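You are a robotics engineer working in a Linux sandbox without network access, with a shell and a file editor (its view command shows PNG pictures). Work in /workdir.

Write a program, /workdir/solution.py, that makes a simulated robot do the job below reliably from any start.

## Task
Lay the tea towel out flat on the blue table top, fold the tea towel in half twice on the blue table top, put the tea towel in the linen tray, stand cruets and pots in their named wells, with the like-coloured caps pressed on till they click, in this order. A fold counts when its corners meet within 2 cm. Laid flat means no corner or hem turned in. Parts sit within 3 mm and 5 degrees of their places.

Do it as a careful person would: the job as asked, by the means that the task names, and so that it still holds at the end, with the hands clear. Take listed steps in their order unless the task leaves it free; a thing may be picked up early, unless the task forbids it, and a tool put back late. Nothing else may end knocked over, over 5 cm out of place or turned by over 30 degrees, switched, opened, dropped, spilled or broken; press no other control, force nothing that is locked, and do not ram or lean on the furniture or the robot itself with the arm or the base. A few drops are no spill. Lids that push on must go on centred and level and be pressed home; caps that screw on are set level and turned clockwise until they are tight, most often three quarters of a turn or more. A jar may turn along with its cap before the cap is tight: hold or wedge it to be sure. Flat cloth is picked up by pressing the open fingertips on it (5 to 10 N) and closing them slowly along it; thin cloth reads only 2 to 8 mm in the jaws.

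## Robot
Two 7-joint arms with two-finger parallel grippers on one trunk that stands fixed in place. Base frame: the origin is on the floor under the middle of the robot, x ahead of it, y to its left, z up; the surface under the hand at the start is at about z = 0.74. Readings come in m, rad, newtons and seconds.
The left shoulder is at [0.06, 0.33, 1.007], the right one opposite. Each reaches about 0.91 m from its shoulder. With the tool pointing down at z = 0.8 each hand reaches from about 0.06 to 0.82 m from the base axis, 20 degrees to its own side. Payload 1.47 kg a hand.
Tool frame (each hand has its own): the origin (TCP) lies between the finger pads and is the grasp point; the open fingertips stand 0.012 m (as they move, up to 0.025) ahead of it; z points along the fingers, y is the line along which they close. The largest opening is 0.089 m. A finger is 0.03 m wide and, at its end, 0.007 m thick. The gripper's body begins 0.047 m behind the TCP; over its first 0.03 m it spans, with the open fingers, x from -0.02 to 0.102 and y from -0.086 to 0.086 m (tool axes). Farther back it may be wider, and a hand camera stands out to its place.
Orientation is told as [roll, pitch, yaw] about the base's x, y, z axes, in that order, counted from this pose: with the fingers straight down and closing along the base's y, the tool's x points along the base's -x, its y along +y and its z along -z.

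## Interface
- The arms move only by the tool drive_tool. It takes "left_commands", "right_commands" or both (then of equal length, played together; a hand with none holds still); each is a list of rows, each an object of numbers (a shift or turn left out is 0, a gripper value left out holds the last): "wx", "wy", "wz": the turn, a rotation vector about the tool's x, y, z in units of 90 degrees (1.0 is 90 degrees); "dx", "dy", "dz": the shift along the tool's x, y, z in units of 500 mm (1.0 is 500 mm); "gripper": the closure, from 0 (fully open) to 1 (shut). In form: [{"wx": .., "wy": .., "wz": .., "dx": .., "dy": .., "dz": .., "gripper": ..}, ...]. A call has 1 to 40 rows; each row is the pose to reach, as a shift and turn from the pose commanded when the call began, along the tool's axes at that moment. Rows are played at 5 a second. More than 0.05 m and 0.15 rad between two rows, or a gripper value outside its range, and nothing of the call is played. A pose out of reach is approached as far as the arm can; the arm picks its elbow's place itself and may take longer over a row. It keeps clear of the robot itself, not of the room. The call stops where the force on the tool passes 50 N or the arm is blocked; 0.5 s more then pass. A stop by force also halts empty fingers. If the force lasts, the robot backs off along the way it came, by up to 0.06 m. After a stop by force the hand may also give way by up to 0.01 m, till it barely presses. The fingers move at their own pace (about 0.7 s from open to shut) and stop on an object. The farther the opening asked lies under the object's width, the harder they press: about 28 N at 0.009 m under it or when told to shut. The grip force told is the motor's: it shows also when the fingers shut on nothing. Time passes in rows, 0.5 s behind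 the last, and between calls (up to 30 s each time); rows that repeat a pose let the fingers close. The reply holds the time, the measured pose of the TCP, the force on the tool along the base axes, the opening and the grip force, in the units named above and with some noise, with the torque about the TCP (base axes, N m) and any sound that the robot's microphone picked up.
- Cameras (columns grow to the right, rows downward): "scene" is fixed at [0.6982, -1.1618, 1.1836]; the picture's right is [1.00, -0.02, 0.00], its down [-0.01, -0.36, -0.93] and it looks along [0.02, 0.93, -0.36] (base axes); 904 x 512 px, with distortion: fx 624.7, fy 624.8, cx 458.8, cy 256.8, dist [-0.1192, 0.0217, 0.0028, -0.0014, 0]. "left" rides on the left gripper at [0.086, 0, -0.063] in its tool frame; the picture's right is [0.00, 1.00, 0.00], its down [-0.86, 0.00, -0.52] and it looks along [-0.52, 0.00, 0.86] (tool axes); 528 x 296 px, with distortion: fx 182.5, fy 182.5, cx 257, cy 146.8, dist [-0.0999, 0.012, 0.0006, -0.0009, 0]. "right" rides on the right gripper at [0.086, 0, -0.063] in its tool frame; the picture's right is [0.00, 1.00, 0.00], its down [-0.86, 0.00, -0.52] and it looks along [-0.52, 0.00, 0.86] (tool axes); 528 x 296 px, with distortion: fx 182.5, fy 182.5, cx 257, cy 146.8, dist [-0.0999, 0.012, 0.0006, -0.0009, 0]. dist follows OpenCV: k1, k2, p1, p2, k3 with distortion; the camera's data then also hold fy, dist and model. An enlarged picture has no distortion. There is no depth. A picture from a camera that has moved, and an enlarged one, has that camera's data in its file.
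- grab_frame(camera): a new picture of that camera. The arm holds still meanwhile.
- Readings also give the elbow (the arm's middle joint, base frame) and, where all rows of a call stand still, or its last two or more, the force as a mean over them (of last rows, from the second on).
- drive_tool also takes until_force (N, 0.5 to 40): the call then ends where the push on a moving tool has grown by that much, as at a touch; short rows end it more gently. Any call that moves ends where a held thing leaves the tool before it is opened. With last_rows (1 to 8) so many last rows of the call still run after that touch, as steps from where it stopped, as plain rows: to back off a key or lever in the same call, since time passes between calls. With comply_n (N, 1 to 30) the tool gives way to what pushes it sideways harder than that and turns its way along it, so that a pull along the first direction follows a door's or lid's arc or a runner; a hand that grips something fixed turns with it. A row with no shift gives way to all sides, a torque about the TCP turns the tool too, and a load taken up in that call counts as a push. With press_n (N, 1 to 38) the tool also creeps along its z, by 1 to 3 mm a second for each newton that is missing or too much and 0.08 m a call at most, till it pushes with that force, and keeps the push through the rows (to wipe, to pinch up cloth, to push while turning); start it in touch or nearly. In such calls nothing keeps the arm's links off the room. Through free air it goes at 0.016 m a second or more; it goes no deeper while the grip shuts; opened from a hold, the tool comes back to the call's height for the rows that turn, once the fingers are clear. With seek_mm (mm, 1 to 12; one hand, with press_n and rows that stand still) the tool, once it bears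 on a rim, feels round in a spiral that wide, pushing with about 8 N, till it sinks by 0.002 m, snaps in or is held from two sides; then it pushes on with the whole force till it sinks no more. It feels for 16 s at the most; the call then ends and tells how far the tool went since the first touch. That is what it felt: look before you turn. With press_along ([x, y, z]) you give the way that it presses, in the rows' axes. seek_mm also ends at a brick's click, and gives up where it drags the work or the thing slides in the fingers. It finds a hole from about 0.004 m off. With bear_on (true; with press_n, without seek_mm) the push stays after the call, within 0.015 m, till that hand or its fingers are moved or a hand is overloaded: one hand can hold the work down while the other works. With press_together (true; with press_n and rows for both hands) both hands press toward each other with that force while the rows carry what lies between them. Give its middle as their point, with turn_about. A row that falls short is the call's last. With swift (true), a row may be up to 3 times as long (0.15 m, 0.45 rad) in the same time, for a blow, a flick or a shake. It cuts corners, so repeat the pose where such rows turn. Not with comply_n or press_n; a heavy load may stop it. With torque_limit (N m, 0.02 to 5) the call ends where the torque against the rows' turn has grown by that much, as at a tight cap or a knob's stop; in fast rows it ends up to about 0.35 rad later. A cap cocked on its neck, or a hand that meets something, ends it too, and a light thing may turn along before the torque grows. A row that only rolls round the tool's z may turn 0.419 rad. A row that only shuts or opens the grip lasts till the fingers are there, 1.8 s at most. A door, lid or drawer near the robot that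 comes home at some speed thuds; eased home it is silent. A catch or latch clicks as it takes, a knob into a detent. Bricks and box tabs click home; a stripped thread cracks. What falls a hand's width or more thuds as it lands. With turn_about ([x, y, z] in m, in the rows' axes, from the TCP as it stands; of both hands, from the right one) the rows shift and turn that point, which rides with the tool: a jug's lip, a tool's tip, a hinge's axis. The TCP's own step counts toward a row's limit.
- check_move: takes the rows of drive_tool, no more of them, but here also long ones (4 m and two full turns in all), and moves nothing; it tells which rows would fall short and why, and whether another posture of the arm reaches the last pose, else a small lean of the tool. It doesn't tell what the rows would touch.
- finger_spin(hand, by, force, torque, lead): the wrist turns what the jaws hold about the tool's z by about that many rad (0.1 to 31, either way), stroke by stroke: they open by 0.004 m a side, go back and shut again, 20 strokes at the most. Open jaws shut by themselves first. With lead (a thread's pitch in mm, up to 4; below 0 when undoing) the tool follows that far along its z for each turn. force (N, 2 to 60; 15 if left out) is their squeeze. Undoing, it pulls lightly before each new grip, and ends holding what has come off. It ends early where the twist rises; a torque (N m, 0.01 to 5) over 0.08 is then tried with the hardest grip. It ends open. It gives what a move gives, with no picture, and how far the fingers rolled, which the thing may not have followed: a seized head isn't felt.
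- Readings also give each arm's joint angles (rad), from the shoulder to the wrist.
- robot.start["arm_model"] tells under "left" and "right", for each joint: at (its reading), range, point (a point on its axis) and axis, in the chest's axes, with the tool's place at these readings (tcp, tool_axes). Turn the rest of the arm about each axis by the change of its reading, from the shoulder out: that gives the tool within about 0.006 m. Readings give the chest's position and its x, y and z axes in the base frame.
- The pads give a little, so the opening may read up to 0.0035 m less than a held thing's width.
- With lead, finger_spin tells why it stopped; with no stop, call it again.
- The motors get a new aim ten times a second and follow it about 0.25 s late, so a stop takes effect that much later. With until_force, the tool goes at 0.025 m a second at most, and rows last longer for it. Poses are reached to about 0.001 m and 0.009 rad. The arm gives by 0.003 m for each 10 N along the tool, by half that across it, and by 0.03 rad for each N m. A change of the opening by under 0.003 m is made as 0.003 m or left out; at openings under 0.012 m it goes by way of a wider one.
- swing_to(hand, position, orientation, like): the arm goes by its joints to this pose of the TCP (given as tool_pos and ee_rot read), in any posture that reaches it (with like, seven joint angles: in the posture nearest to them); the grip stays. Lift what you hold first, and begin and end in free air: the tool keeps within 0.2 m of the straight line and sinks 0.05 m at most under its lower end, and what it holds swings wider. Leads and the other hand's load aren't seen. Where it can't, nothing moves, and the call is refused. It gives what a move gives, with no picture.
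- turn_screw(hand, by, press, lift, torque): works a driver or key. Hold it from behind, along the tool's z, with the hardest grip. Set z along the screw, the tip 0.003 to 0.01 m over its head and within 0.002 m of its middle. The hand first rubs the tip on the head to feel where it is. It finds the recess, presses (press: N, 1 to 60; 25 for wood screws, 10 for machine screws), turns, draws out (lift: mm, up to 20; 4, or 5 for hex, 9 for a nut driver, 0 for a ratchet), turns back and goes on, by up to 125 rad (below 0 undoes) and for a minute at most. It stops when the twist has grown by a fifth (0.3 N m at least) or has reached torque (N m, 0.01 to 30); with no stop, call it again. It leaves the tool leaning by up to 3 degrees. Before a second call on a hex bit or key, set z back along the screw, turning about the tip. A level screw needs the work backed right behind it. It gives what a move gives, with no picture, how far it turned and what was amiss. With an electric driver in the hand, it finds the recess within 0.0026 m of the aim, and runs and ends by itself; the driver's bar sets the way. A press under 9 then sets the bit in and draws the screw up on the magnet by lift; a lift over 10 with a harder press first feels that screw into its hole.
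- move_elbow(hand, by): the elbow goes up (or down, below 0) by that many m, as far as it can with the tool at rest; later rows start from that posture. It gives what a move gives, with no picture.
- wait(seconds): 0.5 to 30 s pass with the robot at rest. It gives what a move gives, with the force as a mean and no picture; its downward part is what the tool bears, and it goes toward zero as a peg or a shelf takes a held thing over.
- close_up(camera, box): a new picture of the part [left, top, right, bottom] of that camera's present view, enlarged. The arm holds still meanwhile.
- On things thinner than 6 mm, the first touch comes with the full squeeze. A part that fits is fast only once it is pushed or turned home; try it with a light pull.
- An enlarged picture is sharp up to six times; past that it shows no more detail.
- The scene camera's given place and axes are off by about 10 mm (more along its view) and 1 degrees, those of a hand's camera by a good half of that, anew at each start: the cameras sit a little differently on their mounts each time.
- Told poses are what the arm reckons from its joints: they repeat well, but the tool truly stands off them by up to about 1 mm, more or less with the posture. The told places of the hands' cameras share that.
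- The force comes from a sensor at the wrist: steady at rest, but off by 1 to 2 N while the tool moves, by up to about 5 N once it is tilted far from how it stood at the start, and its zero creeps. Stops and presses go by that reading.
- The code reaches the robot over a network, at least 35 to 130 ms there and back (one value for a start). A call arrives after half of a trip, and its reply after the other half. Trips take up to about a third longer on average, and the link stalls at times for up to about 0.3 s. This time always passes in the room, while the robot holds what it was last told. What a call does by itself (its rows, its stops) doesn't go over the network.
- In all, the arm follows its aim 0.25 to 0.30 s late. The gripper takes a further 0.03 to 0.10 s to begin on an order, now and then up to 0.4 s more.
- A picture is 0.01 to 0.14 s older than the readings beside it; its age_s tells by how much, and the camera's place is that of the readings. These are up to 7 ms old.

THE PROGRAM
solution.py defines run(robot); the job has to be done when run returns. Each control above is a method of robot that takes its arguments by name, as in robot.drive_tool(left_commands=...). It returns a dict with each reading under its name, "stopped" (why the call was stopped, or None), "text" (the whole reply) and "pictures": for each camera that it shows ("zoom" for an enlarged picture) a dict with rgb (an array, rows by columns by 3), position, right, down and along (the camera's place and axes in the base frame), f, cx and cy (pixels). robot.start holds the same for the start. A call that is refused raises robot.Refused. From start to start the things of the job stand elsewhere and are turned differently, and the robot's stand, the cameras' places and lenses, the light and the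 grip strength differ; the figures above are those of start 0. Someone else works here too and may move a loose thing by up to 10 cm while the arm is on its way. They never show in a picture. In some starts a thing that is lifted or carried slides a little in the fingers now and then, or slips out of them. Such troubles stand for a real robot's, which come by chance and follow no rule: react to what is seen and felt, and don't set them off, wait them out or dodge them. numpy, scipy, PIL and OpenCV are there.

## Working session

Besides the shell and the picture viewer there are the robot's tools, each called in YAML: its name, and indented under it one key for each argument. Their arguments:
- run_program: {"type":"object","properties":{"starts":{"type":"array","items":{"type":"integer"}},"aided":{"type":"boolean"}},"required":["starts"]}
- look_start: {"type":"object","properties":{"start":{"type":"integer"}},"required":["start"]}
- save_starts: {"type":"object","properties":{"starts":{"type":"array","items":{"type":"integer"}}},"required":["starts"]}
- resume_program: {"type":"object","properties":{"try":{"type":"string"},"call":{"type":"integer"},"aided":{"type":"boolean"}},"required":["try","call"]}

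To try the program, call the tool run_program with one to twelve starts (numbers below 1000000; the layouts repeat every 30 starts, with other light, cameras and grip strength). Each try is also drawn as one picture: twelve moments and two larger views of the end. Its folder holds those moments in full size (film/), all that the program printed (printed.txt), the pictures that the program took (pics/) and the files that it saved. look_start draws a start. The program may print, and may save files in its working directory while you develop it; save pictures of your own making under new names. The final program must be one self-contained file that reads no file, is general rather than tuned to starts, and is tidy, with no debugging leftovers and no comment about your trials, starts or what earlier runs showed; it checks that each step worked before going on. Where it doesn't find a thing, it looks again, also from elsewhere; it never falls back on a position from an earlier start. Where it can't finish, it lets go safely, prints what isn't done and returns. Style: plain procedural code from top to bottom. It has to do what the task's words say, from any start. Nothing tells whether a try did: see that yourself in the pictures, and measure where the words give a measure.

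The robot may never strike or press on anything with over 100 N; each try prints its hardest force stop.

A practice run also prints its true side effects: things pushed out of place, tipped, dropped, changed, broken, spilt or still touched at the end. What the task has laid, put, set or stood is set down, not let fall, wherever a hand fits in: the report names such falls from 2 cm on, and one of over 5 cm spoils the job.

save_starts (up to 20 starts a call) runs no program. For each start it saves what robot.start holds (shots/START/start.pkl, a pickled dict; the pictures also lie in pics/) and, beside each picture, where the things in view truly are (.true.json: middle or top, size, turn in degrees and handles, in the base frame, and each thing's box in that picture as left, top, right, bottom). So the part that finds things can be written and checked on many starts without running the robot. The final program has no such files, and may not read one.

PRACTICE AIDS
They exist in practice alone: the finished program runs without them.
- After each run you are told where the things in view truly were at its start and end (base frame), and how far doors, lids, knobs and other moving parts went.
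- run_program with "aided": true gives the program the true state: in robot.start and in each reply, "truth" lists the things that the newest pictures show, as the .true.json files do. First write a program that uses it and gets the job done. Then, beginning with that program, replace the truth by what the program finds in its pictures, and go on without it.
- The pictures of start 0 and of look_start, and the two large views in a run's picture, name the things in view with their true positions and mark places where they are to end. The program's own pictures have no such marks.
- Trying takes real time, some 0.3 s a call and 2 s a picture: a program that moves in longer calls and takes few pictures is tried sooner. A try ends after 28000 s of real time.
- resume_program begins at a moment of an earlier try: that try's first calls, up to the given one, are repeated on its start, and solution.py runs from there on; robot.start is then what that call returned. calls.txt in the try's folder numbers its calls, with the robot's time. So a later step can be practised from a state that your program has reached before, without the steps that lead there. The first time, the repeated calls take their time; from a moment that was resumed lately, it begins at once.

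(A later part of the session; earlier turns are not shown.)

```bash
cd /workdir && cat src/45_fold.py
```

```text
# ---------------------------------------------------------------- the towel: folding it and putting it away

HALVED = np.array([TOWEL_WIDTH, TOWEL_LENGTH / 2])
QUARTERED = np.array([TOWEL_LENGTH / 2, TOWEL_WIDTH / 2])
OVERHANG = 0.021
HEM_HELD = 0.02
SCOOP_LEAN = 18


def fold_by_middle(place):
    """Pinch the flat towel across its middle, lift it so that its halves hang together, and lay it down again."""
    half, span, yaw = TOWEL_LENGTH / 2, TOWEL_WIDTH - 0.07, state["bay"][1]
    if pinch({hand: (spot(place, 0, SIDE[hand] * span / 2), place[1] + 90 * SIDE[hand]) for hand in HANDS}, 0.044, 8):
        raise Trouble("the towel's middle could not be pinched")
    print("GRIP", [gap_of(hand) for hand in HANDS])  #dev
    span = distance(tip_of("left"), tip_of("right")) - 0.003
    trail(span, [(-half / 4, half + 0.015)], place=place, step=0.03)
    edge, azimuths = along_bay(state["table"][0][0]), {hand: yaw + 90 * SIDE[hand] for hand in HANDS}
    trail(span, [(edge - 0.05, half + 0.015), (edge - 0.05, half - 0.06)], azimuths, step=0.04)
    trail(span, [(half - 0.08, 0.05), (half - 0.01, 0.012)], azimuths, step=0.025)
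    open_ahead(HANDS, 0.05 * heading(yaw), 0.06)


def slide(size, places):
    """Move the folded towel, of this size along and across, from place to place under two fingertips."""
    def poses(place, height):
        return {hand: touch_pose(hand, spot(place, SIDE[hand] * (0.05 - size[0] / 2), SIDE[hand] * (size[1] / 2 - 0.04)), place[1] + 45, height)
                for hand in HANDS}

    way = [places[0]] * 4
    for start, end in zip(places, places[1:]):
        count = 2 + int(max(distance(start[0], end[0]) / 0.012, abs(end[1] - start[1]) / 4.3))
        way += [[a + share * (b - a) for a, b in zip(start, end)] for share in np.arange(1, count + 1) / count]
    fly(poses(way[0], 0.04), gap=0.0)
    travel({hand: [pose] for hand, pose in poses(way[0], 0.007).items()}, step=0.02)
    play({hand: [(poses(place, 0.007 + 0.0001 * (i % 2))[hand], None) for i, place in enumerate(way[:40])] for hand in HANDS}, press_n=3)
    rise(HANDS, SAFE_HEIGHT)


def offer_at_edge(outline, turn):
    """Turn the folded towel and slide it till its near side overhangs the table's edge; gives where it then lies."""
    place, size = place_of(quad_of(outline))
    place, size = (place[0], place[1] - turn), size[::-1] if turn else size
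    for _ in range(3):
        front, aside = state["table"][0][0], place[0][1]
        goal = np.array([front + size[0] / 2 - OVERHANG, aside]), 0
        turned = [(np.array([front + np.hypot(*size) / 2 - 0.015, aside]), 0)] if abs(place[1]) > 20 else []
        slide(size, [place, *turned, goal])
        quad = quad_of(look_down_on(goal[0] + [0.02, 0], size[0] / 2 + 0.1))
        yaw = place_of(quad)[0][1]
        place = quad[2:].mean(axis=0) - size[0] / 2 * heading(yaw), yaw
        overhangs = state["table"][0][0] - rectangle(place[0], size, yaw)[:2, 0]
        print("OVERHANG", overhangs, size, yaw)  #dev
        if np.abs(overhangs - OVERHANG).max() < 0.005:
            return place, size
    raise Trouble("the towel could not be slid to the table's edge")


def scoop_pose(hand, aside, ahead, height, gap, tilt=SCOOP_LEAN):
    """The forward leaning pose with the lower fingertip at this place before the table's edge."""
    axes = lean(tilt, 0) @ attitude(90 * SIDE[hand])
    fingers = FINGERTIP - 0.013 * (gap / FULL_GAP) ** 3.8
    return above((state["table"][0][0] + ahead, aside), height) - SIDE[hand] * gap / 2 * axes[:, 1] * DEV["sgn"] - fingers * axes[:, 2], axes


def scoop(asides):
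    """Slip a finger of each hand under the overhanging side, raise that and close the jaws on all its layers."""
    wide = 0.084
    DEV["sgn"] = -np.sign(attitude(90)[0, 1])
    fly({hand: scoop_pose(hand, aside, -0.03, 0.04, wide, 0) for hand, aside in asides.items()}, gap=wide)
    travel({hand: [scoop_pose(hand, aside, -0.035, 0.01, wide), scoop_pose(hand, aside, -0.03, -0.018, wide)]
            for hand, aside in asides.items()}, step=0.025)
    way = [(-0.02, -0.018), (-0.014, -0.018), (-0.01, -0.017), (-0.009, -0.011), (-0.007, -0.004), (-0.003, 0.002), (0.002, 0.006)]
    way = [(*station, wide) for station in way] + [(0.005 + 0.002 * share, 0.009, (1 - share) * wide) for share in np.linspace(0, 1, 8)]
    DEV.get("half") and (play({hand: [(scoop_pose(hand, aside, *station), station[2]) for station in way[:7]] for hand, aside in asides.items()}), peek([state["table"][0][0], min(asides.values())], 60), way.__delitem__(slice(0, 7)))  #dev
    play({hand: [(scoop_pose(hand, aside, *station), station[2]) for station in way] for hand, aside in asides.items()})
    set_gap(list(asides), 0.0)
    print("GRIP", [gap_of(hand) for hand in asides]); peek([state["table"][0][0], min(asides.values())], 60)  #dev
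    check_holds(*asides)


def fold_by_hem(place, size):
    """Take the halved towel by its overhanging side and lay that on its far side."""
    span, reach = size[1] - 0.05, size[0] / 2 - HEM_HELD
    scoop({hand: spot(place, -reach, SIDE[hand] * span / 2)[1] for hand in HANDS})
    azimuths = {hand: place[1] + 90 * SIDE[hand] for hand in HANDS}
    trail(span - 0.002, [(reach * along, reach * height) for along, height in ((-0.5, 0.6), (0, 0.95), (0.45, 0.7))], azimuths, place, step=0.025)
    peek(spot(place, 0.05, -0.12), 90)  #dev
    trail(span - 0.002, [(0.8 * reach, 0.35 * reach), (reach - 0.002, 0.013)], azimuths, place, step=0.02)
    peek(spot(place, 0.08, -0.12), 70)  #dev
    open_ahead(HANDS, 0.05 * heading(place[1]), 0.04)


def put_in_tray(place, size):
    """Take the packet by its overhanging side, and draw it over the table's edge and the rim into the tray."""
    tray, length = state["tray"], size[0] - HEM_HELD
    rest("right")
    scoop({"left": spot(place, -size[0] / 2, 0)[1]})
    front = np.array([state["table"][0][0], tip_of("left")[1]])
    carry({"left": [(above(front + [share * length / 2, 0], share * (length + 0.06)), 90) for share in (0.4, 1)]}, step=0.03)
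    edge = (front[0] - tray[0][0]) / heading(tray[1])[0] - 0.04
    carry({"left": [(spot(tray, edge, 0, height), tray[1] - 90) for height in (length + 0.06, 0.11)]}, step=0.035)
    peek(spot(tray, edge, 0), 130)  #dev
    carry({"left": [(spot(tray, along, 0, height), tray[1] - 90) for along, height in ((-0.16, 0.09), (-0.07, 0.07))]}, step=0.025)
    peek(spot(tray, -0.15, 0), 130)  #dev
    check_holds("left")
    carry({"left": [(spot(tray, along, 0, height), tray[1] - 90) for along, height in ((0.03, 0.03), (0.085, 0.016))]}, step=0.02)
    open_ahead(["left"], 0.03 * heading(tray[1]), 0.035)
```

```bash
cd /workdir && cat src/40_cloth.py
```

```text
# ---------------------------------------------------------------- the towel: seeing it

TOWEL_LENGTH, TOWEL_WIDTH = 0.477, 0.317
CLOTH_CELL = 0.0015


def bay(along, across, height=0.0):
    """A point of the place kept for the towel, counted from the middle of its near hem."""
    return spot(state["bay"], along, across, height)


def in_bay(points):
    return local(points, state["bay"])


def towel_outline(picture, centre, radius):
    """The outline of the red and cream cloth on the table, as points in their order round it."""
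    colours, seen, grid = flatten(picture, tints(picture), centre, radius, CLOTH_CELL, 0.002)
    red, blue, light = np.moveaxis(colours, -1, 0)
    cloth = seen & (red - blue > 0.25) & (red > 0.1) & (blue < -0.1) & (blue > -0.36 - 0.1 * np.maximum(red - 0.5, 0))
    cloth &= (light > -0.75) | (red > 0.3)
    cloth &= on_table(grid, 0.002)
    checks = cloth & (red > 0.65)
    labels, count = ndimage.label(tidy(cloth, 2))
    shares = ndimage.sum(checks, labels, range(1, count + 1))
    if count == 0 or shares.max() < 100:
        raise Trouble("the towel is not in view")
    mask = (labels == 1 + np.argmax(shares)).astype(np.uint8)
    contour = max(cv2.findContours(mask, cv2.RETR_EXTERNAL, cv2.CHAIN_APPROX_NONE)[0], key=len)[:, 0]
    show(picture, centre, radius, contour)  #dev
    return grid[contour[:, 1], contour[:, 0]]


def see_towel(hand, centre, radius, height, azimuth=None):
    fly({hand: view_pose(hand, centre, height, azimuth)})
    return towel_outline(enlargement(hand, ring(centre, radius)), centre, radius + 0.1)


def corner_toward(outline, azimuth):
    """The outline's farthest point in a direction, the way it points, and whether it is a clean, square corner."""
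    index = int(np.argmax(outline @ heading(azimuth)))
    tip, sides = outline[index], []
    for way in (1, -1):
        walk = np.roll(outline, -index, axis=0)[::way]
        reach = np.linalg.norm(walk - tip, axis=1)
        sides.append(walk[np.argmax(reach > min(0.012, reach.max() / 4)):np.argmax(reach >= min(0.06, reach.max())) + 1])
    ways = np.array([unit(side[-1] - side[0]) for side in sides])
    normals = ways[:, ::-1] * [-1, 1]
    offsets = [side @ normal for side, normal in zip(sides, normals)]
    apex = np.linalg.lstsq(normals, [offset.mean() for offset in offsets], rcond=None)[0]
    clean = (abs(ways[0] @ ways[1] + 0.02) < 0.13 and max(map(np.ptp, offsets)) < 0.0045
             and np.linalg.norm(outline - apex, axis=1).min() < 0.0065)
    print("CORNER", tip, round(bearing(-ways.sum(axis=0))), round(math.degrees(math.acos(np.clip(ways[0] @ ways[1], -1, 1)))), round(1000 * max(map(np.ptp, offsets)), 1), round(1000 * np.linalg.norm(outline - apex, axis=1).min(), 1), clean)  #dev
    return tip, bearing(-ways.sum(axis=0)), clean


def quad_of(outline):
    """Near left, near right, far right and far left corner of the straight sides that best fit an outline."""
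    yaw = state["bay"][1] + wrap(cv2.minAreaRect(outline.astype(np.float32))[2] - state["bay"][1], 90)
    rough = [outline[np.argmax(outline @ heading(yaw + angle))] for angle in (135, -135, -45, 45)]
    lines = []
    for a, b in zip(rough, np.roll(rough, -1, axis=0)):
        along, off = local(outline, (a, bearing(b - a))).T
        side = outline[(np.abs(along / (distance(a, b) + 1e-6) - 0.5) < 0.45) & (np.abs(off) < 0.04)]
        if len(side) < 20:
            raise Trouble("the towel does not lie square")
        lines.append(cv2.fitLine(side.astype(np.float32), cv2.DIST_L1, 0, 1e-4, 1e-3).ravel())
    return np.array([one[2:] + one[:2] * np.linalg.lstsq(np.stack([one[:2], -two[:2]], axis=1), two[2:] - one[2:], rcond=None)[0][0]
                     for one, two in zip(np.roll(lines, 1, axis=0), lines)])


def place_of(quad):
    """The middle and heading of a quadrilateral, and its size along and across that heading."""
    along, across = quad[2] + quad[3] - quad[0] - quad[1], quad[0] + quad[3] - quad[1] - quad[2]
    return (quad.mean(axis=0), bearing(along + [across[1], -across[0]])), np.linalg.norm([along, across], axis=1) / 2


def misfit(outline, size):
    """How far, at the worst, an outline is from the rectangle of this size that lies where it does."""
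    place = place_of(quad_of(outline))[0]
    corners = rectangle(place[0], size, place[1])
    gaps = np.linalg.norm(outline[:, None] - corners, axis=-1).min(axis=0)
    print("FIT", np.round(place_of(quad_of(outline))[1] * 1000), np.round(gaps * 1000), np.round(np.percentile(clear_of(outline, place, size), [0, 100]) * 1000))  #dev
    return max(gaps.max(), np.abs(clear_of(outline, place, size)).max())


def measure_front(picture, aside):
    """Correct the place of the table's front edge by a picture from overhead."""
    front = state["table"][0][0]
    colours, seen, grid = flatten(picture, tints(picture), (front, aside), 0.25, CLOTH_CELL)
    strip = np.abs(grid[:, 0, 0] - front) < 0.025
    top = (seen & (np.abs(colours[..., 1] - colours[..., 0]) < 0.2) & (colours[..., 2] > -0.5))[strip]
    depths = top.sum(axis=0)[top[:5].all(axis=0) & seen[strip].all(axis=0)]
    if len(depths) > 20:
        state["table"][0][0] = grid[strip, 0, 0].max() - (np.median(depths) - 0.5) * CLOTH_CELL
    print("FRONT", len(depths), state["table"][0][0])  #dev


def look_down_on(centre, radius):
    """The towel's outline from overhead, with the right hand out of the picture."""
    for hand in HANDS:
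        rest(hand)
    fly({"left": view_pose("left", centre, 1.4 * radius, 80)}, gap=FULL_GAP)
    picture = enlargement("left", ring(centre, radius))
    DEV.setdefault("shots", []).append(dict(picture, truth=DEV["truth"], tag="top", blue=state["blue"], bay=state["bay"], table=state["table"], mount=state["mount"], n=DEV["n"]))  #dev
    print("LOOK", np.round(in_bay(np.array(towel()["own_corners"])) * 1000).astype(int).tolist(), towel()["lies_open"])  #dev
    measure_front(picture, centre[1])
    return towel_outline(picture, centre, radius + 0.1)


# ---------------------------------------------------------------- the towel: handling it

def holds_cloth(hand):
    return 0.0009 < gap_of(hand) < 0.02


def check_holds(*hands):
    for hand in hands:
        if not holds_cloth(hand):
            raise Trouble(f"the {hand} hand has lost the towel")


def squeeze(hands, gap, lift=0.0):
    """Ask for an opening, in rows that stir the hand a little so that they do not wait for the fingers."""
    play({hand: [(raised(pose_of(hand), lift + 0.0001 * (1 + i % 2)), gap if i or not lift else None) for i in range(4)]
          for hand in hands})


def touch_pose(hand, point, azimuth, height=0.0):
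    """The pose with both fingertips equally high over a point of the table."""
    pose = tip_pose(hand, above(point, height), azimuth, level=True)
    return raised(pose, 0.015 * abs(pose[1][2, 0]))


def pinch(grasps, gap, force, drift=(0.0, 0.0)):
    """Gather the cloth between the fingertips, each hand at its (point, azimuth); gives the hands that missed."""
    if not all(on_table(point, 0.01) for point, _ in grasps.values()):
        raise Trouble("the towel is not on the table")
    fly({hand: touch_pose(hand, *grasp, 0.05) for hand, grasp in grasps.items()}, gap=gap)
    poses = {hand: touch_pose(hand, *grasp, 0.003) for hand, grasp in grasps.items()}
    travel({hand: [pose] for hand, pose in poses.items()}, step=0.025)
    shares = [0] * 3 + list(np.linspace(0, 1, round(gap / 0.005) + 1)[1:]) + [1] * 2
    for _ in range(3):
        reply = play({hand: [((np.append(position[:2] + share * np.array(drift), pose_of(hand)[0][2]) + 0.0001 * (1 + i % 2) * axes[:, 0], axes),
                              gap + share * (0.002 - gap)) for i, share in enumerate(shares)] for hand, (position, axes) in poses.items()},
                     press_n=force, press_along=unit(-sum(axes[2] * [1, 0, 1] for _, axes in poses.values())).tolist())
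        if not reply["stopped"]:
            break
        shares = [share for share in shares if share == 1 or gap + share * (0.002 - gap) < min(map(gap_of, grasps))]
    print("TORQUE", [(state["reading"][hand + "_ft_torque"], np.round((pose_of(hand)[0] - poses[hand][0]) * 1000, 1)) for hand in grasps])  #dev
    squeeze(list(grasps), 0.0, 0.003)
    set_gap(list(grasps), 0.0)
    return [hand for hand in grasps if not holds_cloth(hand)]


def let_go(hands, height=SAFE_HEIGHT):
    set_gap(hands, 0.05)
    rise(hands, height)


def open_ahead(hands, drift, gap):
    """Let go while drifting on, so that the finger on the cloth's side does not push it back."""
    play({hand: [((pose_of(hand)[0] + share * np.append(drift, 0), pose_of(hand)[1]), gap) for share in (0.01, 0.3, 0.6, 0.8, 1)]
          for hand in hands})
    rise(hands, 0.2)


def pinch_corners(corners, gap=0.04):
    """Take hold of corners, with the jaws closing along one of their hems; gives the hands that missed."""
    grasps = {}
    for hand, (tip, way, _) in corners.items():
        azimuth = wrap(way - 45 * SIDE[hand])
        point = tip - 0.018 * heading(azimuth) - (0.005 + gap / 2) * heading(azimuth + 90 * SIDE[hand])
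        grasps[hand] = point, azimuth if abs(azimuth) < 140 else wrap(azimuth + 180)
    missed = pinch(grasps, gap, 5)
    if missed:
        let_go(missed)
    return missed


def take_corner(hand, centre, azimuth, clean=False):
    """Find the corner that lies farthest in a direction and take hold of it; false if it is not clean and has to be."""
    for attempt in range(4):
        corner = corner_toward(see_towel(hand, centre, 0.22, 0.34), azimuth)
        if clean and not corner[2]:
            return False
        if not pinch_corners({hand: corner}, (0.04 if clean else 0.05) + 0.006 * attempt):
            return True
        centre = corner[0]
    raise Trouble("the towel's corner could not be pinched")


def pull_taut(longest):
    """Move the hands apart till the cloth between them pulls; gives its length, or 0 where a hand has lost it."""
    line = tip_of("left") - tip_of("right")
    slack = longest - np.linalg.norm(line)
    if slack > 0:
        travel({hand: [(pose_of(hand)[0] + SIDE[hand] * unit(line) * slack / 2, pose_of(hand)[1])] for hand in HANDS}, until_force=2.0)
    print("span", np.linalg.norm(tip_of("left") - tip_of("right")), [gap_of(hand) for hand in HANDS])  #dev
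    return np.linalg.norm(tip_of("left") - tip_of("right")) * all(map(holds_cloth, HANDS))


def trail(span, stations, azimuths=None, place=None, **options):
    """Lead both hands, `span` apart across the bay, through stations (along, height)."""
    carry({hand: [(spot(place or state["bay"], along, SIDE[hand] * span / 2, height), azimuths[hand] if azimuths else azimuth_of(hand))
                  for along, height in stations] for hand in HANDS}, **options)
    check_holds(*HANDS)


def along_bay(ahead):
    """How far along the bay its middle line is this far ahead of the robot."""
    return (ahead - state["bay"][0][0]) / heading(state["bay"][1])[0]


def hook(hand):
    """Where the hand holds the towel up for the other one."""
    return np.array([0.52, 0.09 * SIDE[hand], 1.52])


def pointing(toward, tilt):
    """Tool axes with the fingers raised toward an azimuth and the camera underneath."""
    return lean(tilt, toward) @ attitude(toward + 180)


def side_view(hand, point, offset):
    """The pose from which the camera looks level at a point, from `offset` degrees off the arm's own direction."""
    toward = -90 * SIDE[hand]
    axes = pointing(toward + offset / 2, 90 - CAMERA_PITCH)
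    return point - 0.28 * np.append(heading(toward + offset), 0) - axes @ CAMERA_IN_TOOL, axes


def hanging_cloth(picture):
    """Where a level view shows the towel's stripes against the walls, and where their dark red crossings."""
    colours = log_colours(picture["rgb"])
    colours -= np.median(colours[90:190, 140:380].reshape(-1, 3), axis=0)
    red, blue = colours[..., 0], colours[..., 1]
    reddish = (red > 0.07) & (blue > -0.07 - 0.1 * red) & (blue < 0.2)
    stripes = tidy(reddish & (red + 0.7 * blue > 0.13), 1)
    labels, count = ndimage.label(cv2.dilate(stripes.astype(np.uint8), disc(5)))
    stripes &= ndimage.maximum(np.indices(labels.shape)[0], labels, range(count + 1))[labels] > 140
    stripes = ndimage.binary_dilation(stripes, iterations=14, mask=reddish & (red + 0.7 * blue > 0.08))
    return cv2.dilate(cv2.morphologyEx(stripes.astype(np.uint8), cv2.MORPH_CLOSE, disc(12)), disc(2)), stripes & (red > 0.55)


def lowest_point(pictures, plumb):
    """The lowest point near a plumb line that is cloth in all the pictures.

    A pale corner hardly shows against the wall, so it is taken to reach a little lower than its stripes."""
    steps = np.arange(-0.15, 0.151, 0.004)
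    points = np.stack(np.meshgrid(plumb[0] + steps, plumb[1] + steps, np.arange(0.9, 1.36, 0.004)), axis=-1).reshape(-1, 3)
    masks = [hanging_cloth(picture) for picture in pictures]
    for picture, (cloth, _) in zip(pictures, masks):
        pixels = np.round(project(picture, points)).astype(int)
        seen = np.all((pixels >= 0) & (pixels < cloth.shape[::-1]), axis=1)
        points = points[seen][cloth[pixels[seen, 1], pixels[seen, 0]] > 0]
    if len(points) < 50:
        raise Trouble("the hanging towel is not in view")
    low = np.sort(points[:, 2])[3]
    tip = np.append(np.median(points[points[:, 2] < low + 0.015, :2], axis=0), low)
    for picture, (_, crossings) in zip(pictures, masks):
        if np.any(np.linalg.norm(np.argwhere(crossings)[:, ::-1] - project(picture, tip), axis=1) < 6):
            return tip
    return tip - [0, 0, 0.016]


def find_lowest_corner(holder):
    """Look at the hanging towel from the side, lower it to a handy height and look again."""
    hand, plumb = OTHER[holder], hook(holder)

    def look(point, offsets):
        pictures = []
        for offset in offsets:
            travel({hand: [side_view(hand, point, offset)]})
            pictures.append(snapshot(hand))
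        DEV.setdefault("shots", []).extend(dict(p, truth=DEV["truth"], plumb=plumb) for p in pictures)  #dev
        return lowest_point(pictures, plumb)

    corner = look(np.append(plumb[:2], 1.14), (-25, 25))
    if corner[2] > 1.05:
        carry({holder: [(plumb - [0, 0, corner[2] - 1.02], azimuth_of(holder))]})
    corner = look(np.array([np.clip(corner[0], 0.47, 0.54), np.clip(corner[1], plumb[1] - 0.03, plumb[1] + 0.03), 1.035]), (28, 0, -28))
    true = min(next(t for t in DEV["truth"] if t["name"] == "tea towel")["own_corners"], key=lambda c: c[2])  #dev
    print("LOW", corner - true, "true", np.array(true) - plumb)  #dev
    return corner


def take_lowest_corner(holder):
    """Hang the towel from one hand and take its lowest corner with the other; gives the length between them, or 0."""
    taker = OTHER[holder]
    spin = {hand: 90 * SIDE[hand] for hand in HANDS}
    carry({holder: [(above(tip_of(holder), max(0.2, tip_of(holder)[2] - TABLE_Z)), azimuth_of(holder)), (hook(holder), spin[holder])],
           taker: [(np.array([0.45, 0.28 * SIDE[taker], 1.15]), spin[taker])]})
    check_holds(holder)
    corner = find_lowest_corner(holder)
    axes = pointing(-spin[taker], 85)
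    grasp = corner + [0, 0, 0.016]
    travel({taker: [(grasp - 0.11 * axes[:, 2], axes), (grasp, axes)]}, gap=FULL_GAP)
    squeeze([taker], 0.0042)
    set_gap([taker], 0)
    if not holds_cloth(taker):
        set_gap([taker], FULL_GAP)
        travel({taker: [(grasp - 0.11 * axes[:, 2], axes)]})
        return 0.0
    length = np.linalg.norm(tip_of("left") - tip_of("right"))
    travel({hand: [tip_pose(hand, bay(0.15, SIDE[hand] * (length - 0.01) / 2, 0.45), spin[hand])] for hand in HANDS})
    return pull_taut(0.62)


def hang_from(holder, span):
    """Leave the towel hanging from just one of the hands."""
    loose = OTHER[holder]
    if span:
        carry({holder: [(hook(holder), 90 * SIDE[holder])],
               loose: [(hook(holder) + [0, 0.45 * span * SIDE[loose], -0.7 * span], 90 * SIDE[loose])]})
    set_gap([loose], FULL_GAP)


def take_opposite_corners(holder, keep=False):
    """Take the lowest corner, and pass the towel on by it unless the holder is to keep it, till a diagonal is held."""
    for _ in range(4):
        span = take_lowest_corner(holder)
        if span > (0.48 if keep else 0.51):
            return span
        if holds_cloth(OTHER[holder]) and not keep:
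            holder = OTHER[holder]
        check_holds(holder)
        hang_from(holder, span)
    raise Trouble("the towel's opposite corners were not found")


def take_free_corners(span):
    """Lay the two corners that hang from a held diagonal on the table, and take these in turn; gives the hands that hold."""
    trail(span - 0.025, [(0.0, 0.33), (0.2, 0.17), (0.3, 0.11)], step=0.035)
    trail(0.3, [(0.35, 0.04)])
    let_go(HANDS, 0.2)
    outline = see_towel("right", bay(0.15, 0), 0.26, 0.38, 0)
    corners = {hand: corner_toward(outline, state["bay"][1] + 150 * SIDE[hand]) for hand in HANDS}
    corners = {hand: corner for hand, corner in corners.items() if corner[2] and abs(wrap(corner[1] - 170 * SIDE[hand])) < 45}
    if len(corners) == 2 and corners["left"][0][1] - corners["right"][0][1] < 0.17:
        del corners["left" if state["bay"][0][1] > 0 else "right"]
    missed = pinch_corners(corners) if corners else []
    return [hand for hand in corners if hand not in missed]


def take_short_side(holders):
    """From a diagonal with a cleanly held end, lay the free corners down and take that end's neighbour with the other hand."""
    yaw = state["bay"][1]
    keeper = max(holders, key=lambda hand: -SIDE[hand] * state["bay"][0][1])
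    changer, side = OTHER[keeper], SIDE[keeper]
    for _ in range(3):
        azimuths = {hand: yaw + (45 if hand in holders else 90) * SIDE[hand] for hand in HANDS}
        span = 0.0
        if len(holders) == 2:
            trail(0.44, [(0.15, 0.45)], azimuths)
            span = pull_taut(0.6)
            if span < 0.48:
                hang_from(keeper, span)
        if span < 0.48:
            span = take_opposite_corners(keeper, keep=True)
        trail(span - 0.025, [(0.38, 0.33), (0.18, 0.17), (0.08, 0.11)], azimuths, step=0.035)
        carry({changer: [(bay(0.12, -0.16 * side, 0.04), azimuths[changer])]})
        let_go([changer], 0.2)
        if take_corner(changer, bay(0.24, 0.08 * side), yaw + 30 * side, clean=True):
            return
        holders = [keeper]
    raise Trouble("the towel's next corner does not lie free")


def lay_out():
    """Hang the towel by its short side before the table and draw it over the edge into the bay."""
    azimuths = {hand: state["bay"][1] for hand in HANDS}
    trail(0.21, [(0.1, 0.52)], azimuths)
    span = pull_taut(0.32) - 0.006
    if not 0.19 < span < 0.29:
        raise Trouble("the hands do not hold a short side of the towel")
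    edge = along_bay(state["table"][0][0])
    trail(span, [(edge - 0.06, 0.52), (edge - 0.06, 0.36)], azimuths)
    trail(span, [(0.15, 0.2), (0.37, 0.06), (0.44, 0.018)], azimuths, step=0.03)
    open_ahead(HANDS, 0.025 * heading(state["bay"][1]), 0.05)


def put_down():
    """Lay whatever the hands hold of the towel in the bay, and clear them away."""
    holders = [hand for hand in HANDS if holds_cloth(hand)]
    for hand in HANDS:
        if hand not in holders:
            set_gap([hand], FULL_GAP)
            rest(hand)
    if holders:
        apart = 0.11 * (len(holders) - 1)
        carry({hand: [(above(tip_of(hand), max(0.3, tip_of(hand)[2] - TABLE_Z)), azimuth_of(hand))]
               + [(bay(along, apart * SIDE[hand], height), azimuth_of(hand)) for along, height in ((0.12, 0.56), (0.4, 0.04))]
               for hand in holders})
        let_go(holders)
    for hand in holders:
        rest(hand)


def spread_towel(hand, outline):
    """Take the towel as it lies and lay it out in the bay."""
    take_corner(hand, outline.mean(axis=0), 120 * SIDE[hand])
    holders = take_free_corners(take_opposite_corners(hand))
    if not holders:
        raise Trouble("no corner of the towel lies free")
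    take_short_side(holders)
    lay_out()
```

```bash
cd /workdir && cat src/50_items.py
```

```text
# ---------------------------------------------------------------- cruets, pots and caps: planning

CAP_SEAT = 0.09
CRUET_OF = {"green cap": "oil cruet", "purple cap": "vinegar cruet"}


def hand_points(gap):
    """Points on the fingers, the gripper's body and its camera, in the tool's axes."""
    fingers = [(x, side * (gap / 2 + out), z) for z, thick in ((0.025, 0.007), (0.005, 0.012), (-0.015, 0.02), (-0.035, 0.035))
               for out in (0, thick) for x in (-0.015, 0, 0.015) for side in (-1, 1)]
    body = [(x, y, z) for x, z in ((-0.02, -0.047), (0.02, -0.047), (-0.038, -0.08), (-0.045, -0.13))
            for y in np.linspace(-0.075, 0.075, 7)]
    camera = [(x, y, -0.047) for x in (0.05, 0.075, 0.102) for y in (-0.025, 0, 0.025)]
    return np.array(fingers + body + camera)


def room_for(points, skipped):
    """How far points stay from the stand, the tray, a heaped towel and the small things that are not skipped."""
    heights = points[:, 2] - TABLE_Z
    gaps = [np.maximum(clear_of(points, state[kind], size), heights - height)
            for kind, size, height in (("stand", STAND_SIZE, STAND_HEIGHT - 0.006), ("tray", TRAY_SIZE, TRAY_HEIGHT))]
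    if len(state["heap"]):
        gaps.append(np.maximum(np.linalg.norm(points[:, None, :2] - state["heap"], axis=-1).min(axis=1), heights - 0.03) + 0.003)
    for name, place in state["things"].items():
        shape, apart = SHAPE[name], np.linalg.norm(points[:, :2] - place, axis=1)
        if name not in skipped:
            gaps += [np.maximum(apart - shape["radius"], heights - shape["shoulder"] - 0.01),
                     np.maximum(apart - CAP["radius"], heights - shape["height"] - 0.009)]
    return float(np.min(gaps))


def grasp_pose(name, foot, azimuth, tilt):
    """The pose in which the hand holds a thing whose foot is at this point."""
    axes, angle = attitude(azimuth, tilt), math.radians(tilt)
    height = SHAPE[name]["grip"] + 0.01 * math.cos(angle) + 0.015 * math.sin(angle)
    return foot + [0, 0, height] - (FINGERTIP - 0.01) * axes[:, 2], axes


def foot_of(name):
    return above(state["things"][name], floor_at(state["things"][name]))


def open_gap(name):
    return 2 * SHAPE[name]["radius"] + 0.016


def plan_move(name, goal):
    """The lean with which to move a thing, and the azimuths at which to take it and to set it down."""
    points = hand_points(open_gap(name))

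    def best_side(foot, tilt):
        options = [(-1.0, 0)]
        for azimuth in range(-120, 121, 15):
            pose = grasp_pose(name, foot, azimuth, tilt)
            if not (too_far("right", raised(pose, max(0.04, TABLE_Z + 0.15 - pose[0][2])), 0.625) or too_near("right", pose)):
                room = min(room_for(pose[0] + points @ pose[1].T, [name]), 0.01)
                options.append((room - 1e-5 * abs(azimuth - outward("right", foot)), azimuth))
        return max(options)

    plans = [(tilt, best_side(foot_of(name), tilt), best_side(goal, tilt)) for tilt in range(0, 51, 5)]
    tilt, taking, setting = max(plans, key=lambda plan: min(plan[1][0], plan[2][0]) - 5e-5 * plan[0])
    print("PLAN", name, tilt, np.round(taking[0] * 1000), taking[1], np.round(setting[0] * 1000), setting[1])  #dev
    if min(taking[0], setting[0]) < -0.006:
        raise Trouble(f"there is no room to move the {name}")
    return tilt, taking[1], setting[1]


def carrying_way(name, start, end, radius):
    """Poses that take a held thing from over one pose to over another, no higher than what lies between asks."""
    foot = ring(state["things"][name], radius + 0.004, floor_at(state["things"][name]))
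    points = np.vstack([hand_points(2 * SHAPE[name]["radius"]), (foot - start[0]) @ start[1]])
    for lift in np.arange(0.02, 0.15, 0.01):
        way = [raised(pose, max(start[0][2] + lift, end[0][2] + 0.035) - pose[0][2]) for pose in (start, end)]
        poses = [between(*way, share) for share in np.linspace(0, 1, 30)]
        if room_for(np.vstack([position + points @ axes.T for position, axes in poses]), [name]) > 0.014:
            break
    return way


def clear_spot(name, reach):
    """The place, this far from the shoulder, at which the leaning hand has most room."""
    places = table_points(0.02, 0.08)
    places = places[(np.abs(np.linalg.norm(places - SHOULDER["right"][:2], axis=1) - reach) < 0.02) & (places[:, 1] < 0.05)]
    return max(places, key=lambda place: room_for(np.array([above(place + along * heading(outward("right", place)), 0)
                                                            for along in np.arange(-0.15, 0.16, 0.05)]), [name]))


# ---------------------------------------------------------------- cruets, pots and caps: handling

def holds(name):
    return abs(gap_of("right") - 2 * SHAPE[name]["radius"] + 0.001) < 0.005


def height_over(pose):
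    return pose_of("right")[0][2] - pose[0][2]


def relocate(name):
    """Search the table, and then the stand, for a thing that is no longer where it was."""
    try:
        return search("right", name, lambda views: find_thing(views, name, least=0.45), [snapshot("right")])
    except Trouble:
        fly({"right": view_pose("right", state["stand"][0] - [0.1, 0], 0.3)})
        return search("right", name, lambda views: find_thing(views, name, floor=STAND_HEIGHT), [snapshot("right")])


def examine(name):
    """Look at a thing from overhead, searching for it if need be; gives the way its top end points."""
    for _ in range(3):
        place = state["things"][name]
        fly({"right": view_pose("right", place, 0.27)}, gap=FULL_GAP)
        picture = enlargement("right", ring(place, 0.13))
        DEV.setdefault("shots", []).append(dict(picture, tag="exam " + name, truth=DEV.get("truth"), state={k: state[k] for k in ("mount", "blue", "table", "tray", "stand", "wells")}, things=dict(state["things"])))  #dev
        rough = find_thing([picture], name, place, 0.06, 0.4, floor_at(place))
        found = None if rough is None else fit_resting(picture, name, rough)
        print("EXAM", name, found, DEV.get("score"), DEV.get("rest"), found and miss(name, found[0]))  #dev
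        if found:
            state["things"][name] = found[0]
            return found[1]
        state["things"][name] = relocate(name)
    raise Trouble(f"the {name} is not to be seen")


def grasp(name, pose, clearance):
    """Sink round a thing from this far above the pose that holds it, and close the jaws."""
    travel({"right": [raised(pose, clearance)]}, gap=open_gap(name))
    if travel({"right": [pose]}, step=0.005, until_force=5):
        raise Trouble(f"the fingers met something on their way round the {name}")
    play({"right": [(pose, 2 * SHAPE[name]["radius"] + 0.004)] * 2})
    set_gap(["right"], 2 * SHAPE[name]["radius"] - 0.01)
    if not holds(name):
        raise Trouble(f"the {name} is not in the fingers")
    state["taken"] = pose


def bring(name, end, radius):
    """Carry the held thing, which is this wide round its middle, to just over the pose that sets it down."""
    way = carrying_way(name, pose_of("right"), end, radius)
    for poses, step in ((way[:1], 0.012), (way[1:] + [raised(end, 0.034)], 0.035)):
        travel({"right": poses}, step=step)
        if not holds(name):
            raise Slipped(f"the {name} has slipped out of the fingers")


def fetch(name, goal):
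    """Pick up a standing thing and bring it over its goal; gives the pose that sets it down there."""
    tilt, taking, setting = plan_move(name, goal)
    fly({"right": raised(grasp_pose(name, foot_of(name), taking, tilt), 0.08)}, gap=open_gap(name))
    place = measure(close_view("right", name), name)
    print("SEEN", name, None if place is None else miss(name, place))  #dev
    if place is None or distance(place, state["things"][name]) > 0.01:
        raise Trouble(f"the {name} has moved")
    state["things"][name] = place
    grasp(name, grasp_pose(name, foot_of(name), taking, tilt), SHAPE[name]["height"] - SHAPE[name]["grip"] + 0.01)
    end = grasp_pose(name, goal, setting, tilt)
    bring(name, end, SHAPE[name]["radius"])
    return end


def lower_till_touch(pose):
    """Sink gently to a little under a pose; true if the hand met something."""
    return travel({"right": [raised(pose, height_over(pose)), raised(pose, -0.006)]}, step=0.0022, until_force=4)


def press_down(force, rows, **options):
    """Push straight down with a force; true if a click was heard."""
    pose = pose_of("right")
    heard = str(play({"right": [(pose, None)] * rows}, press_n=force, press_along=(-pose[1][2]).tolist(), **options).get("heard"))
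    print("PRESS", force, options, heard, (pose_of("right")[0] - pose[0]) * 1000)  #dev
    return "snap" in heard or "click" in heard


def release(name, place):
    play({"right": [(raised(pose_of("right"), 0.001), open_gap(name) - 0.006)] * 4})
    state["things"][name], state["taken"] = place[:2], None
    travel({"right": [raised(pose_of("right"), SHAPE[name]["height"] - SHAPE[name]["grip"] + 0.015)]}, step=0.03)


def move_on_table(name, place):
    lower_till_touch(fetch(name, above(place, 0)))
    release(name, place)


def take_back(name):
    """Set a thing that is still in the fingers down where it was taken, and lift the hand clear."""
    start, state["taken"] = state["taken"], None
    if start and gap_of("right") > 2 * SHAPE[name]["radius"] - 0.009:
        travel({"right": carrying_way(name, start, pose_of("right"), SHAPE[name]["radius"])[::-1]}, step=0.025)
        lower_till_touch(start)
    set_gap(["right"], open_gap(name))
    rest("right")


def toppled_grip(name, place, top, axes):
    """The pose with these axes that holds the body of a thing that lies, or stands either way up, at this place."""
    shape = SHAPE[name]
    point = above(place, floor_at(place) + (shape["height"] / 2 if top[2] else shape["radius"])) - 0.008 * (shape is CRUET) * top
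    return point - (FINGERTIP + 0.0125 - shape["radius"]) * axes[:, 2], axes


def shift_toppled(name, top, goal):
    """Take a thing that is not upright to another place as it is, and turn its top end outward as far as the wrist allows."""
    place, straight = state["things"][name], outward("right", goal)
    azimuth = straight if top[2] else bearing(top)
    if abs(wrap(azimuth - straight)) > (90 if SHAPE[name] is CAP else 125):
        azimuth, straight = wrap(azimuth + 180), straight - 110 * (SHAPE[name] is not CAP)
    start = toppled_grip(name, place, top, tip_pose("right", above(place, SAFE_HEIGHT), azimuth)[1])
    start = raised(start, max(0.0, TABLE_Z + 0.002 - (start[0] + hand_points(open_gap(name)) @ start[1].T)[:, 2].min()))
    turn = about_z(straight - azimuth)
    end = above(goal, 0) + turn @ (start[0] - foot_of(name)), turn @ start[1]
    fly({"right": raised(start, 0.06)}, gap=open_gap(name))
    grasp(name, start, 0.04)
    bring(name, end, SHAPE[name]["height"] / 2)
    lower_till_touch(end)
    release(name, goal)


def tip_over(name, top):
    """Give a thing a quarter turn that raises the end which points outward and turns its foot outward."""
    place = state["things"][name]
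    azimuth = outward("right", place) + (0 if top[2] else wrap(bearing(top) - outward("right", place), 180))
    goal = place + 0.06 * heading(azimuth)
    start = toppled_grip(name, place, top, attitude(azimuth, -28))
    end = toppled_grip(name, goal, np.append(heading(azimuth), 0) if top[2] else UP, attitude(azimuth, 59))
    fly({"right": raised(start, 0.06)}, gap=open_gap(name))
    grasp(name, start, 0.04)
    bring(name, end, SHAPE[name]["radius"])
    lower_till_touch(end)
    release(name, goal)
    travel({"right": [tip_pose("right", above(place, 0.17), azimuth)]})
    rest("right")


def set_upright(name, top):
    """Take the next step toward standing a toppled thing up again."""
    place, spot_with_room = state["things"][name], clear_spot(name, 0.52)
    askew = not top[2] and abs(wrap(bearing(top) - outward("right", place), 180 if SHAPE[name] is CAP else 360)) > 25
    if askew or distance(place, spot_with_room) > 0.035:
        shift_toppled(name, top, spot_with_room)
    else:
        tip_over(name, top)


def persist(name, step):
    """Look at a thing and do a step with it, again and again till the step tells that it has worked."""
    for _ in range(16):
        top = examine(name)
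        try:
            if step(name, top):
                return
        except Trouble as trouble:
            print(f"Trying again: {trouble}.")
            report("retry"); peek(state["things"][name], 130)  #dev
            take_back(name)
    raise Trouble(f"the {name} could not be put in its place")


# ---------------------------------------------------------------- filling the stand

def seat(name):
    """Where the foot of a thing belongs."""
    return spot(state["stand"], *state["wells"][CRUET_OF.get(name, name)], WELL_FLOOR + CAP_SEAT * (name in CRUET_OF))


def locate_stand():
    """Measure the stand from above and read which well is which."""
    for _ in range(4):
        centre = state["stand"][0]
        fly({"right": view_pose("right", centre, 0.28)}, gap=FULL_GAP)
        picture = enlargement("right", ring(centre, 0.125, STAND_HEIGHT))
        DEV.setdefault("shots", []).append(dict(picture, tag="stand", truth=DEV.get("truth"), mount=state["mount"], blue=state["blue"]))  #dev
        rough = state["stand"] if state["wells"] else find_stand([picture])
        if rough is not None:
            if not state["wells"]:
                rough, state["wells"] = read_labels(picture, fit_stand(picture, rough)[0])
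            place, sharpness = fit_stand(picture, rough)
            print("STAND", miss("wooden cruet stand", place[0]), round(sharpness, 2), round(place[1], 1))  #dev
            if sharpness > 0.25:
                state["stand"] = place
                state["things"].update({name: seat(name)[:2] for name in state["done"] if name in SHAPE})
                return
        state["wells"] = None
        state["stand"] = search("right", "cruet stand", find_stand, [snapshot("right")])
    raise Trouble("the cruet stand could not be measured")


def work_in(name, end):
    """Lower a held thing into its seat, letting the hand give way to the rim; true if it sinks all the way."""
    if not lower_till_touch(end):
        raise Trouble(f"the seat of the {name} is not where it was")
    print("TOUCH", name, round(height_over(end) * 1000, 1))  #dev
    for options in ({"comply_n": 1}, {"comply_n": 1}, {"seek_mm": 6}):
        if height_over(end) > 0.005:
            press_down(8, 8, **options)
    return height_over(end) <= 0.005


def press_top(name, force):
    """Press on a thing in its seat with the shut fingertips; true if its top is then as low as it should be."""
    top = seat(name) + SHAPE[name]["height"] * UP
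    position, axes = tip_pose("right", top, outward("right", top), level=True)
    pose = position + 0.015 * axes[:, 0] * (axes[2, 0] > 0.04), axes
    fly({"right": raised(pose, 0.03)}, gap=0.0)
    touched = lower_till_touch(pose)
    print("TOP", name, touched, round(height_over(pose) * 1000, 1))  #dev
    clicked = touched and height_over(pose) < 0.012 and press_down(force, 8)
    low = touched and height_over(pose) < 0.003 - 0.0003 * force
    print("TOP", name, clicked, round(height_over(pose) * 1000, 1))  #dev
    travel({"right": [raised(pose, 0.04)]}, step=0.02)
    return clicked or low


def stand_in_well(name, goal):
    if distance(state["things"][name], goal) < 0.006 and press_top(name, 4):
        return True
    sunk = work_in(name, fetch(name, goal))
    release(name, goal)
    if DEV.get("top"): print("CHECK", press_top(name, 4))  #dev
    return sunk or press_top(name, 4)


def put_cap_on(name, goal):
    origin = state["things"][name]
    on_neck = work_in(name, fetch(name, goal))
    clicked = press_down(21, 7)
    if not (on_neck or clicked):
        raise Trouble(f"the {name} does not go on")
    release(name, goal)
    if DEV.get("top"): print("CHECK", press_top(name, 26))  #dev
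    if not (clicked or press_top(name, 26) or press_top(name, 34)):
        state["things"][name] = origin
        raise Trouble(f"the {name} has not clicked home")
    return True


def put_in_place(name, top):
    """Take a thing to its seat, or a step toward that: upright first, and farther out where the hand has to lean far."""
    if top[2] < 1:
        return set_upright(name, top)
    locate_stand()
    goal, reach = seat(name), distance(state["things"][name], SHOULDER["right"])
    if reach < 0.6 and plan_move(name, goal)[0] > 5 + 40 * reach:
        return move_on_table(name, clear_spot(name, 0.66))
    return put_cap_on(name, goal) if name in CRUET_OF else stand_in_well(name, goal)


def fill_stand():
    """Stand the pots and cruets in their wells, the farther one of each pair first, and cap the cruets."""
    rest("left")
    locate_stand()
    for pair in (("salt pot", "pepper pot"), ("oil cruet", "vinegar cruet"), CRUET_OF):
        for name in sorted(pair, key=lambda name: -distance(seat(name), SHOULDER["right"])):
            persist(name, put_in_place)
            state["done"].append(name)
            report(name)  #dev


# ---------------------------------------------------------------- making room for the towel

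def plan_bay():
    """The place, between tray and stand, in which the towel is to be spread."""
    others = [rectangle(state[kind][0], size, state[kind][1]) for kind, size in (("tray", TRAY_SIZE), ("stand", STAND_SIZE))]

    def merit(place):
        outline = rectangle(place[0] + TOWEL_LENGTH / 2 * heading(place[1]), (TOWEL_LENGTH, TOWEL_WIDTH), place[1])
        room = [separation(outline, other) for other in others]
        reach = max(distance(outline[3], SHOULDER["left"]), distance(outline[2], SHOULDER["right"]))
        return min(*room, 0.04) + 0.1 * min(*room, 0.08) - 0.001 * abs(place[1]) - 0.02 * abs(place[0][1]) - max(0.0, reach - 0.88)

    front = max(state["table"][0][0] + 0.025, 0.31)
    state["bay"] = max(((np.array([front + TOWEL_WIDTH / 2 * abs(heading(yaw)[1]), y]), yaw)
                        for yaw in range(-16, 17, 4) for y in np.arange(-0.2, 0.2, 0.01)), key=merit)


def out_of_the_way(name, places):
    """By how much a thing standing at these places would be out of the way of the work on the towel."""
    margin = {0.02: 0.06, 0.06: 0.085, 0.102: 0.16}[SHAPE[name]["height"]]
    room = clear_of(places, (bay(0.2, 0)[:2], state["bay"][1]), (0.7, TOWEL_WIDTH))
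    return np.minimum(room, np.linalg.norm(places[:, None] - state["heap"], axis=-1).min(axis=1) + 0.02) - margin


def park(name, top):
    """Move a thing that is in the towel's way over to the right."""
    here = state["things"][name]
    if out_of_the_way(name, here[None])[0] > -0.01:
        return True
    places = table_points(0.01, 0.04 if top[2] else 0.07)
    reach = np.linalg.norm(places - SHOULDER["right"][:2], axis=1)
    places = places[(reach > 0.3) & (reach < 0.72) & (places[:, 1] < bay(0.2, 0)[1])]
    apart = np.min([np.linalg.norm(places - place, axis=1) - 0.07 for other, place in state["things"].items() if other != name]
                   + [clear_of(places, state["stand"], STAND_SIZE) - 0.055], axis=0) - 0.03 * (not top[2])
    merit = 2 * np.minimum(apart, 0) + np.minimum(out_of_the_way(name, places), 0) + 0.1 * np.minimum(apart, 0.03)
    goal = places[np.argmax(merit - 0.02 * np.linalg.norm(places - here, axis=1))]
    if top[2] < 1:
        shift_toppled(name, top, goal)
    else:
        move_on_table(name, goal)
    return True


def make_room():
    for name in sorted(SHAPE, key=lambda name: (-SHAPE[name]["height"], state["things"][name][1])):
        if out_of_the_way(name, state["things"][name][None])[0] < -0.01:
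            persist(name, park)
```

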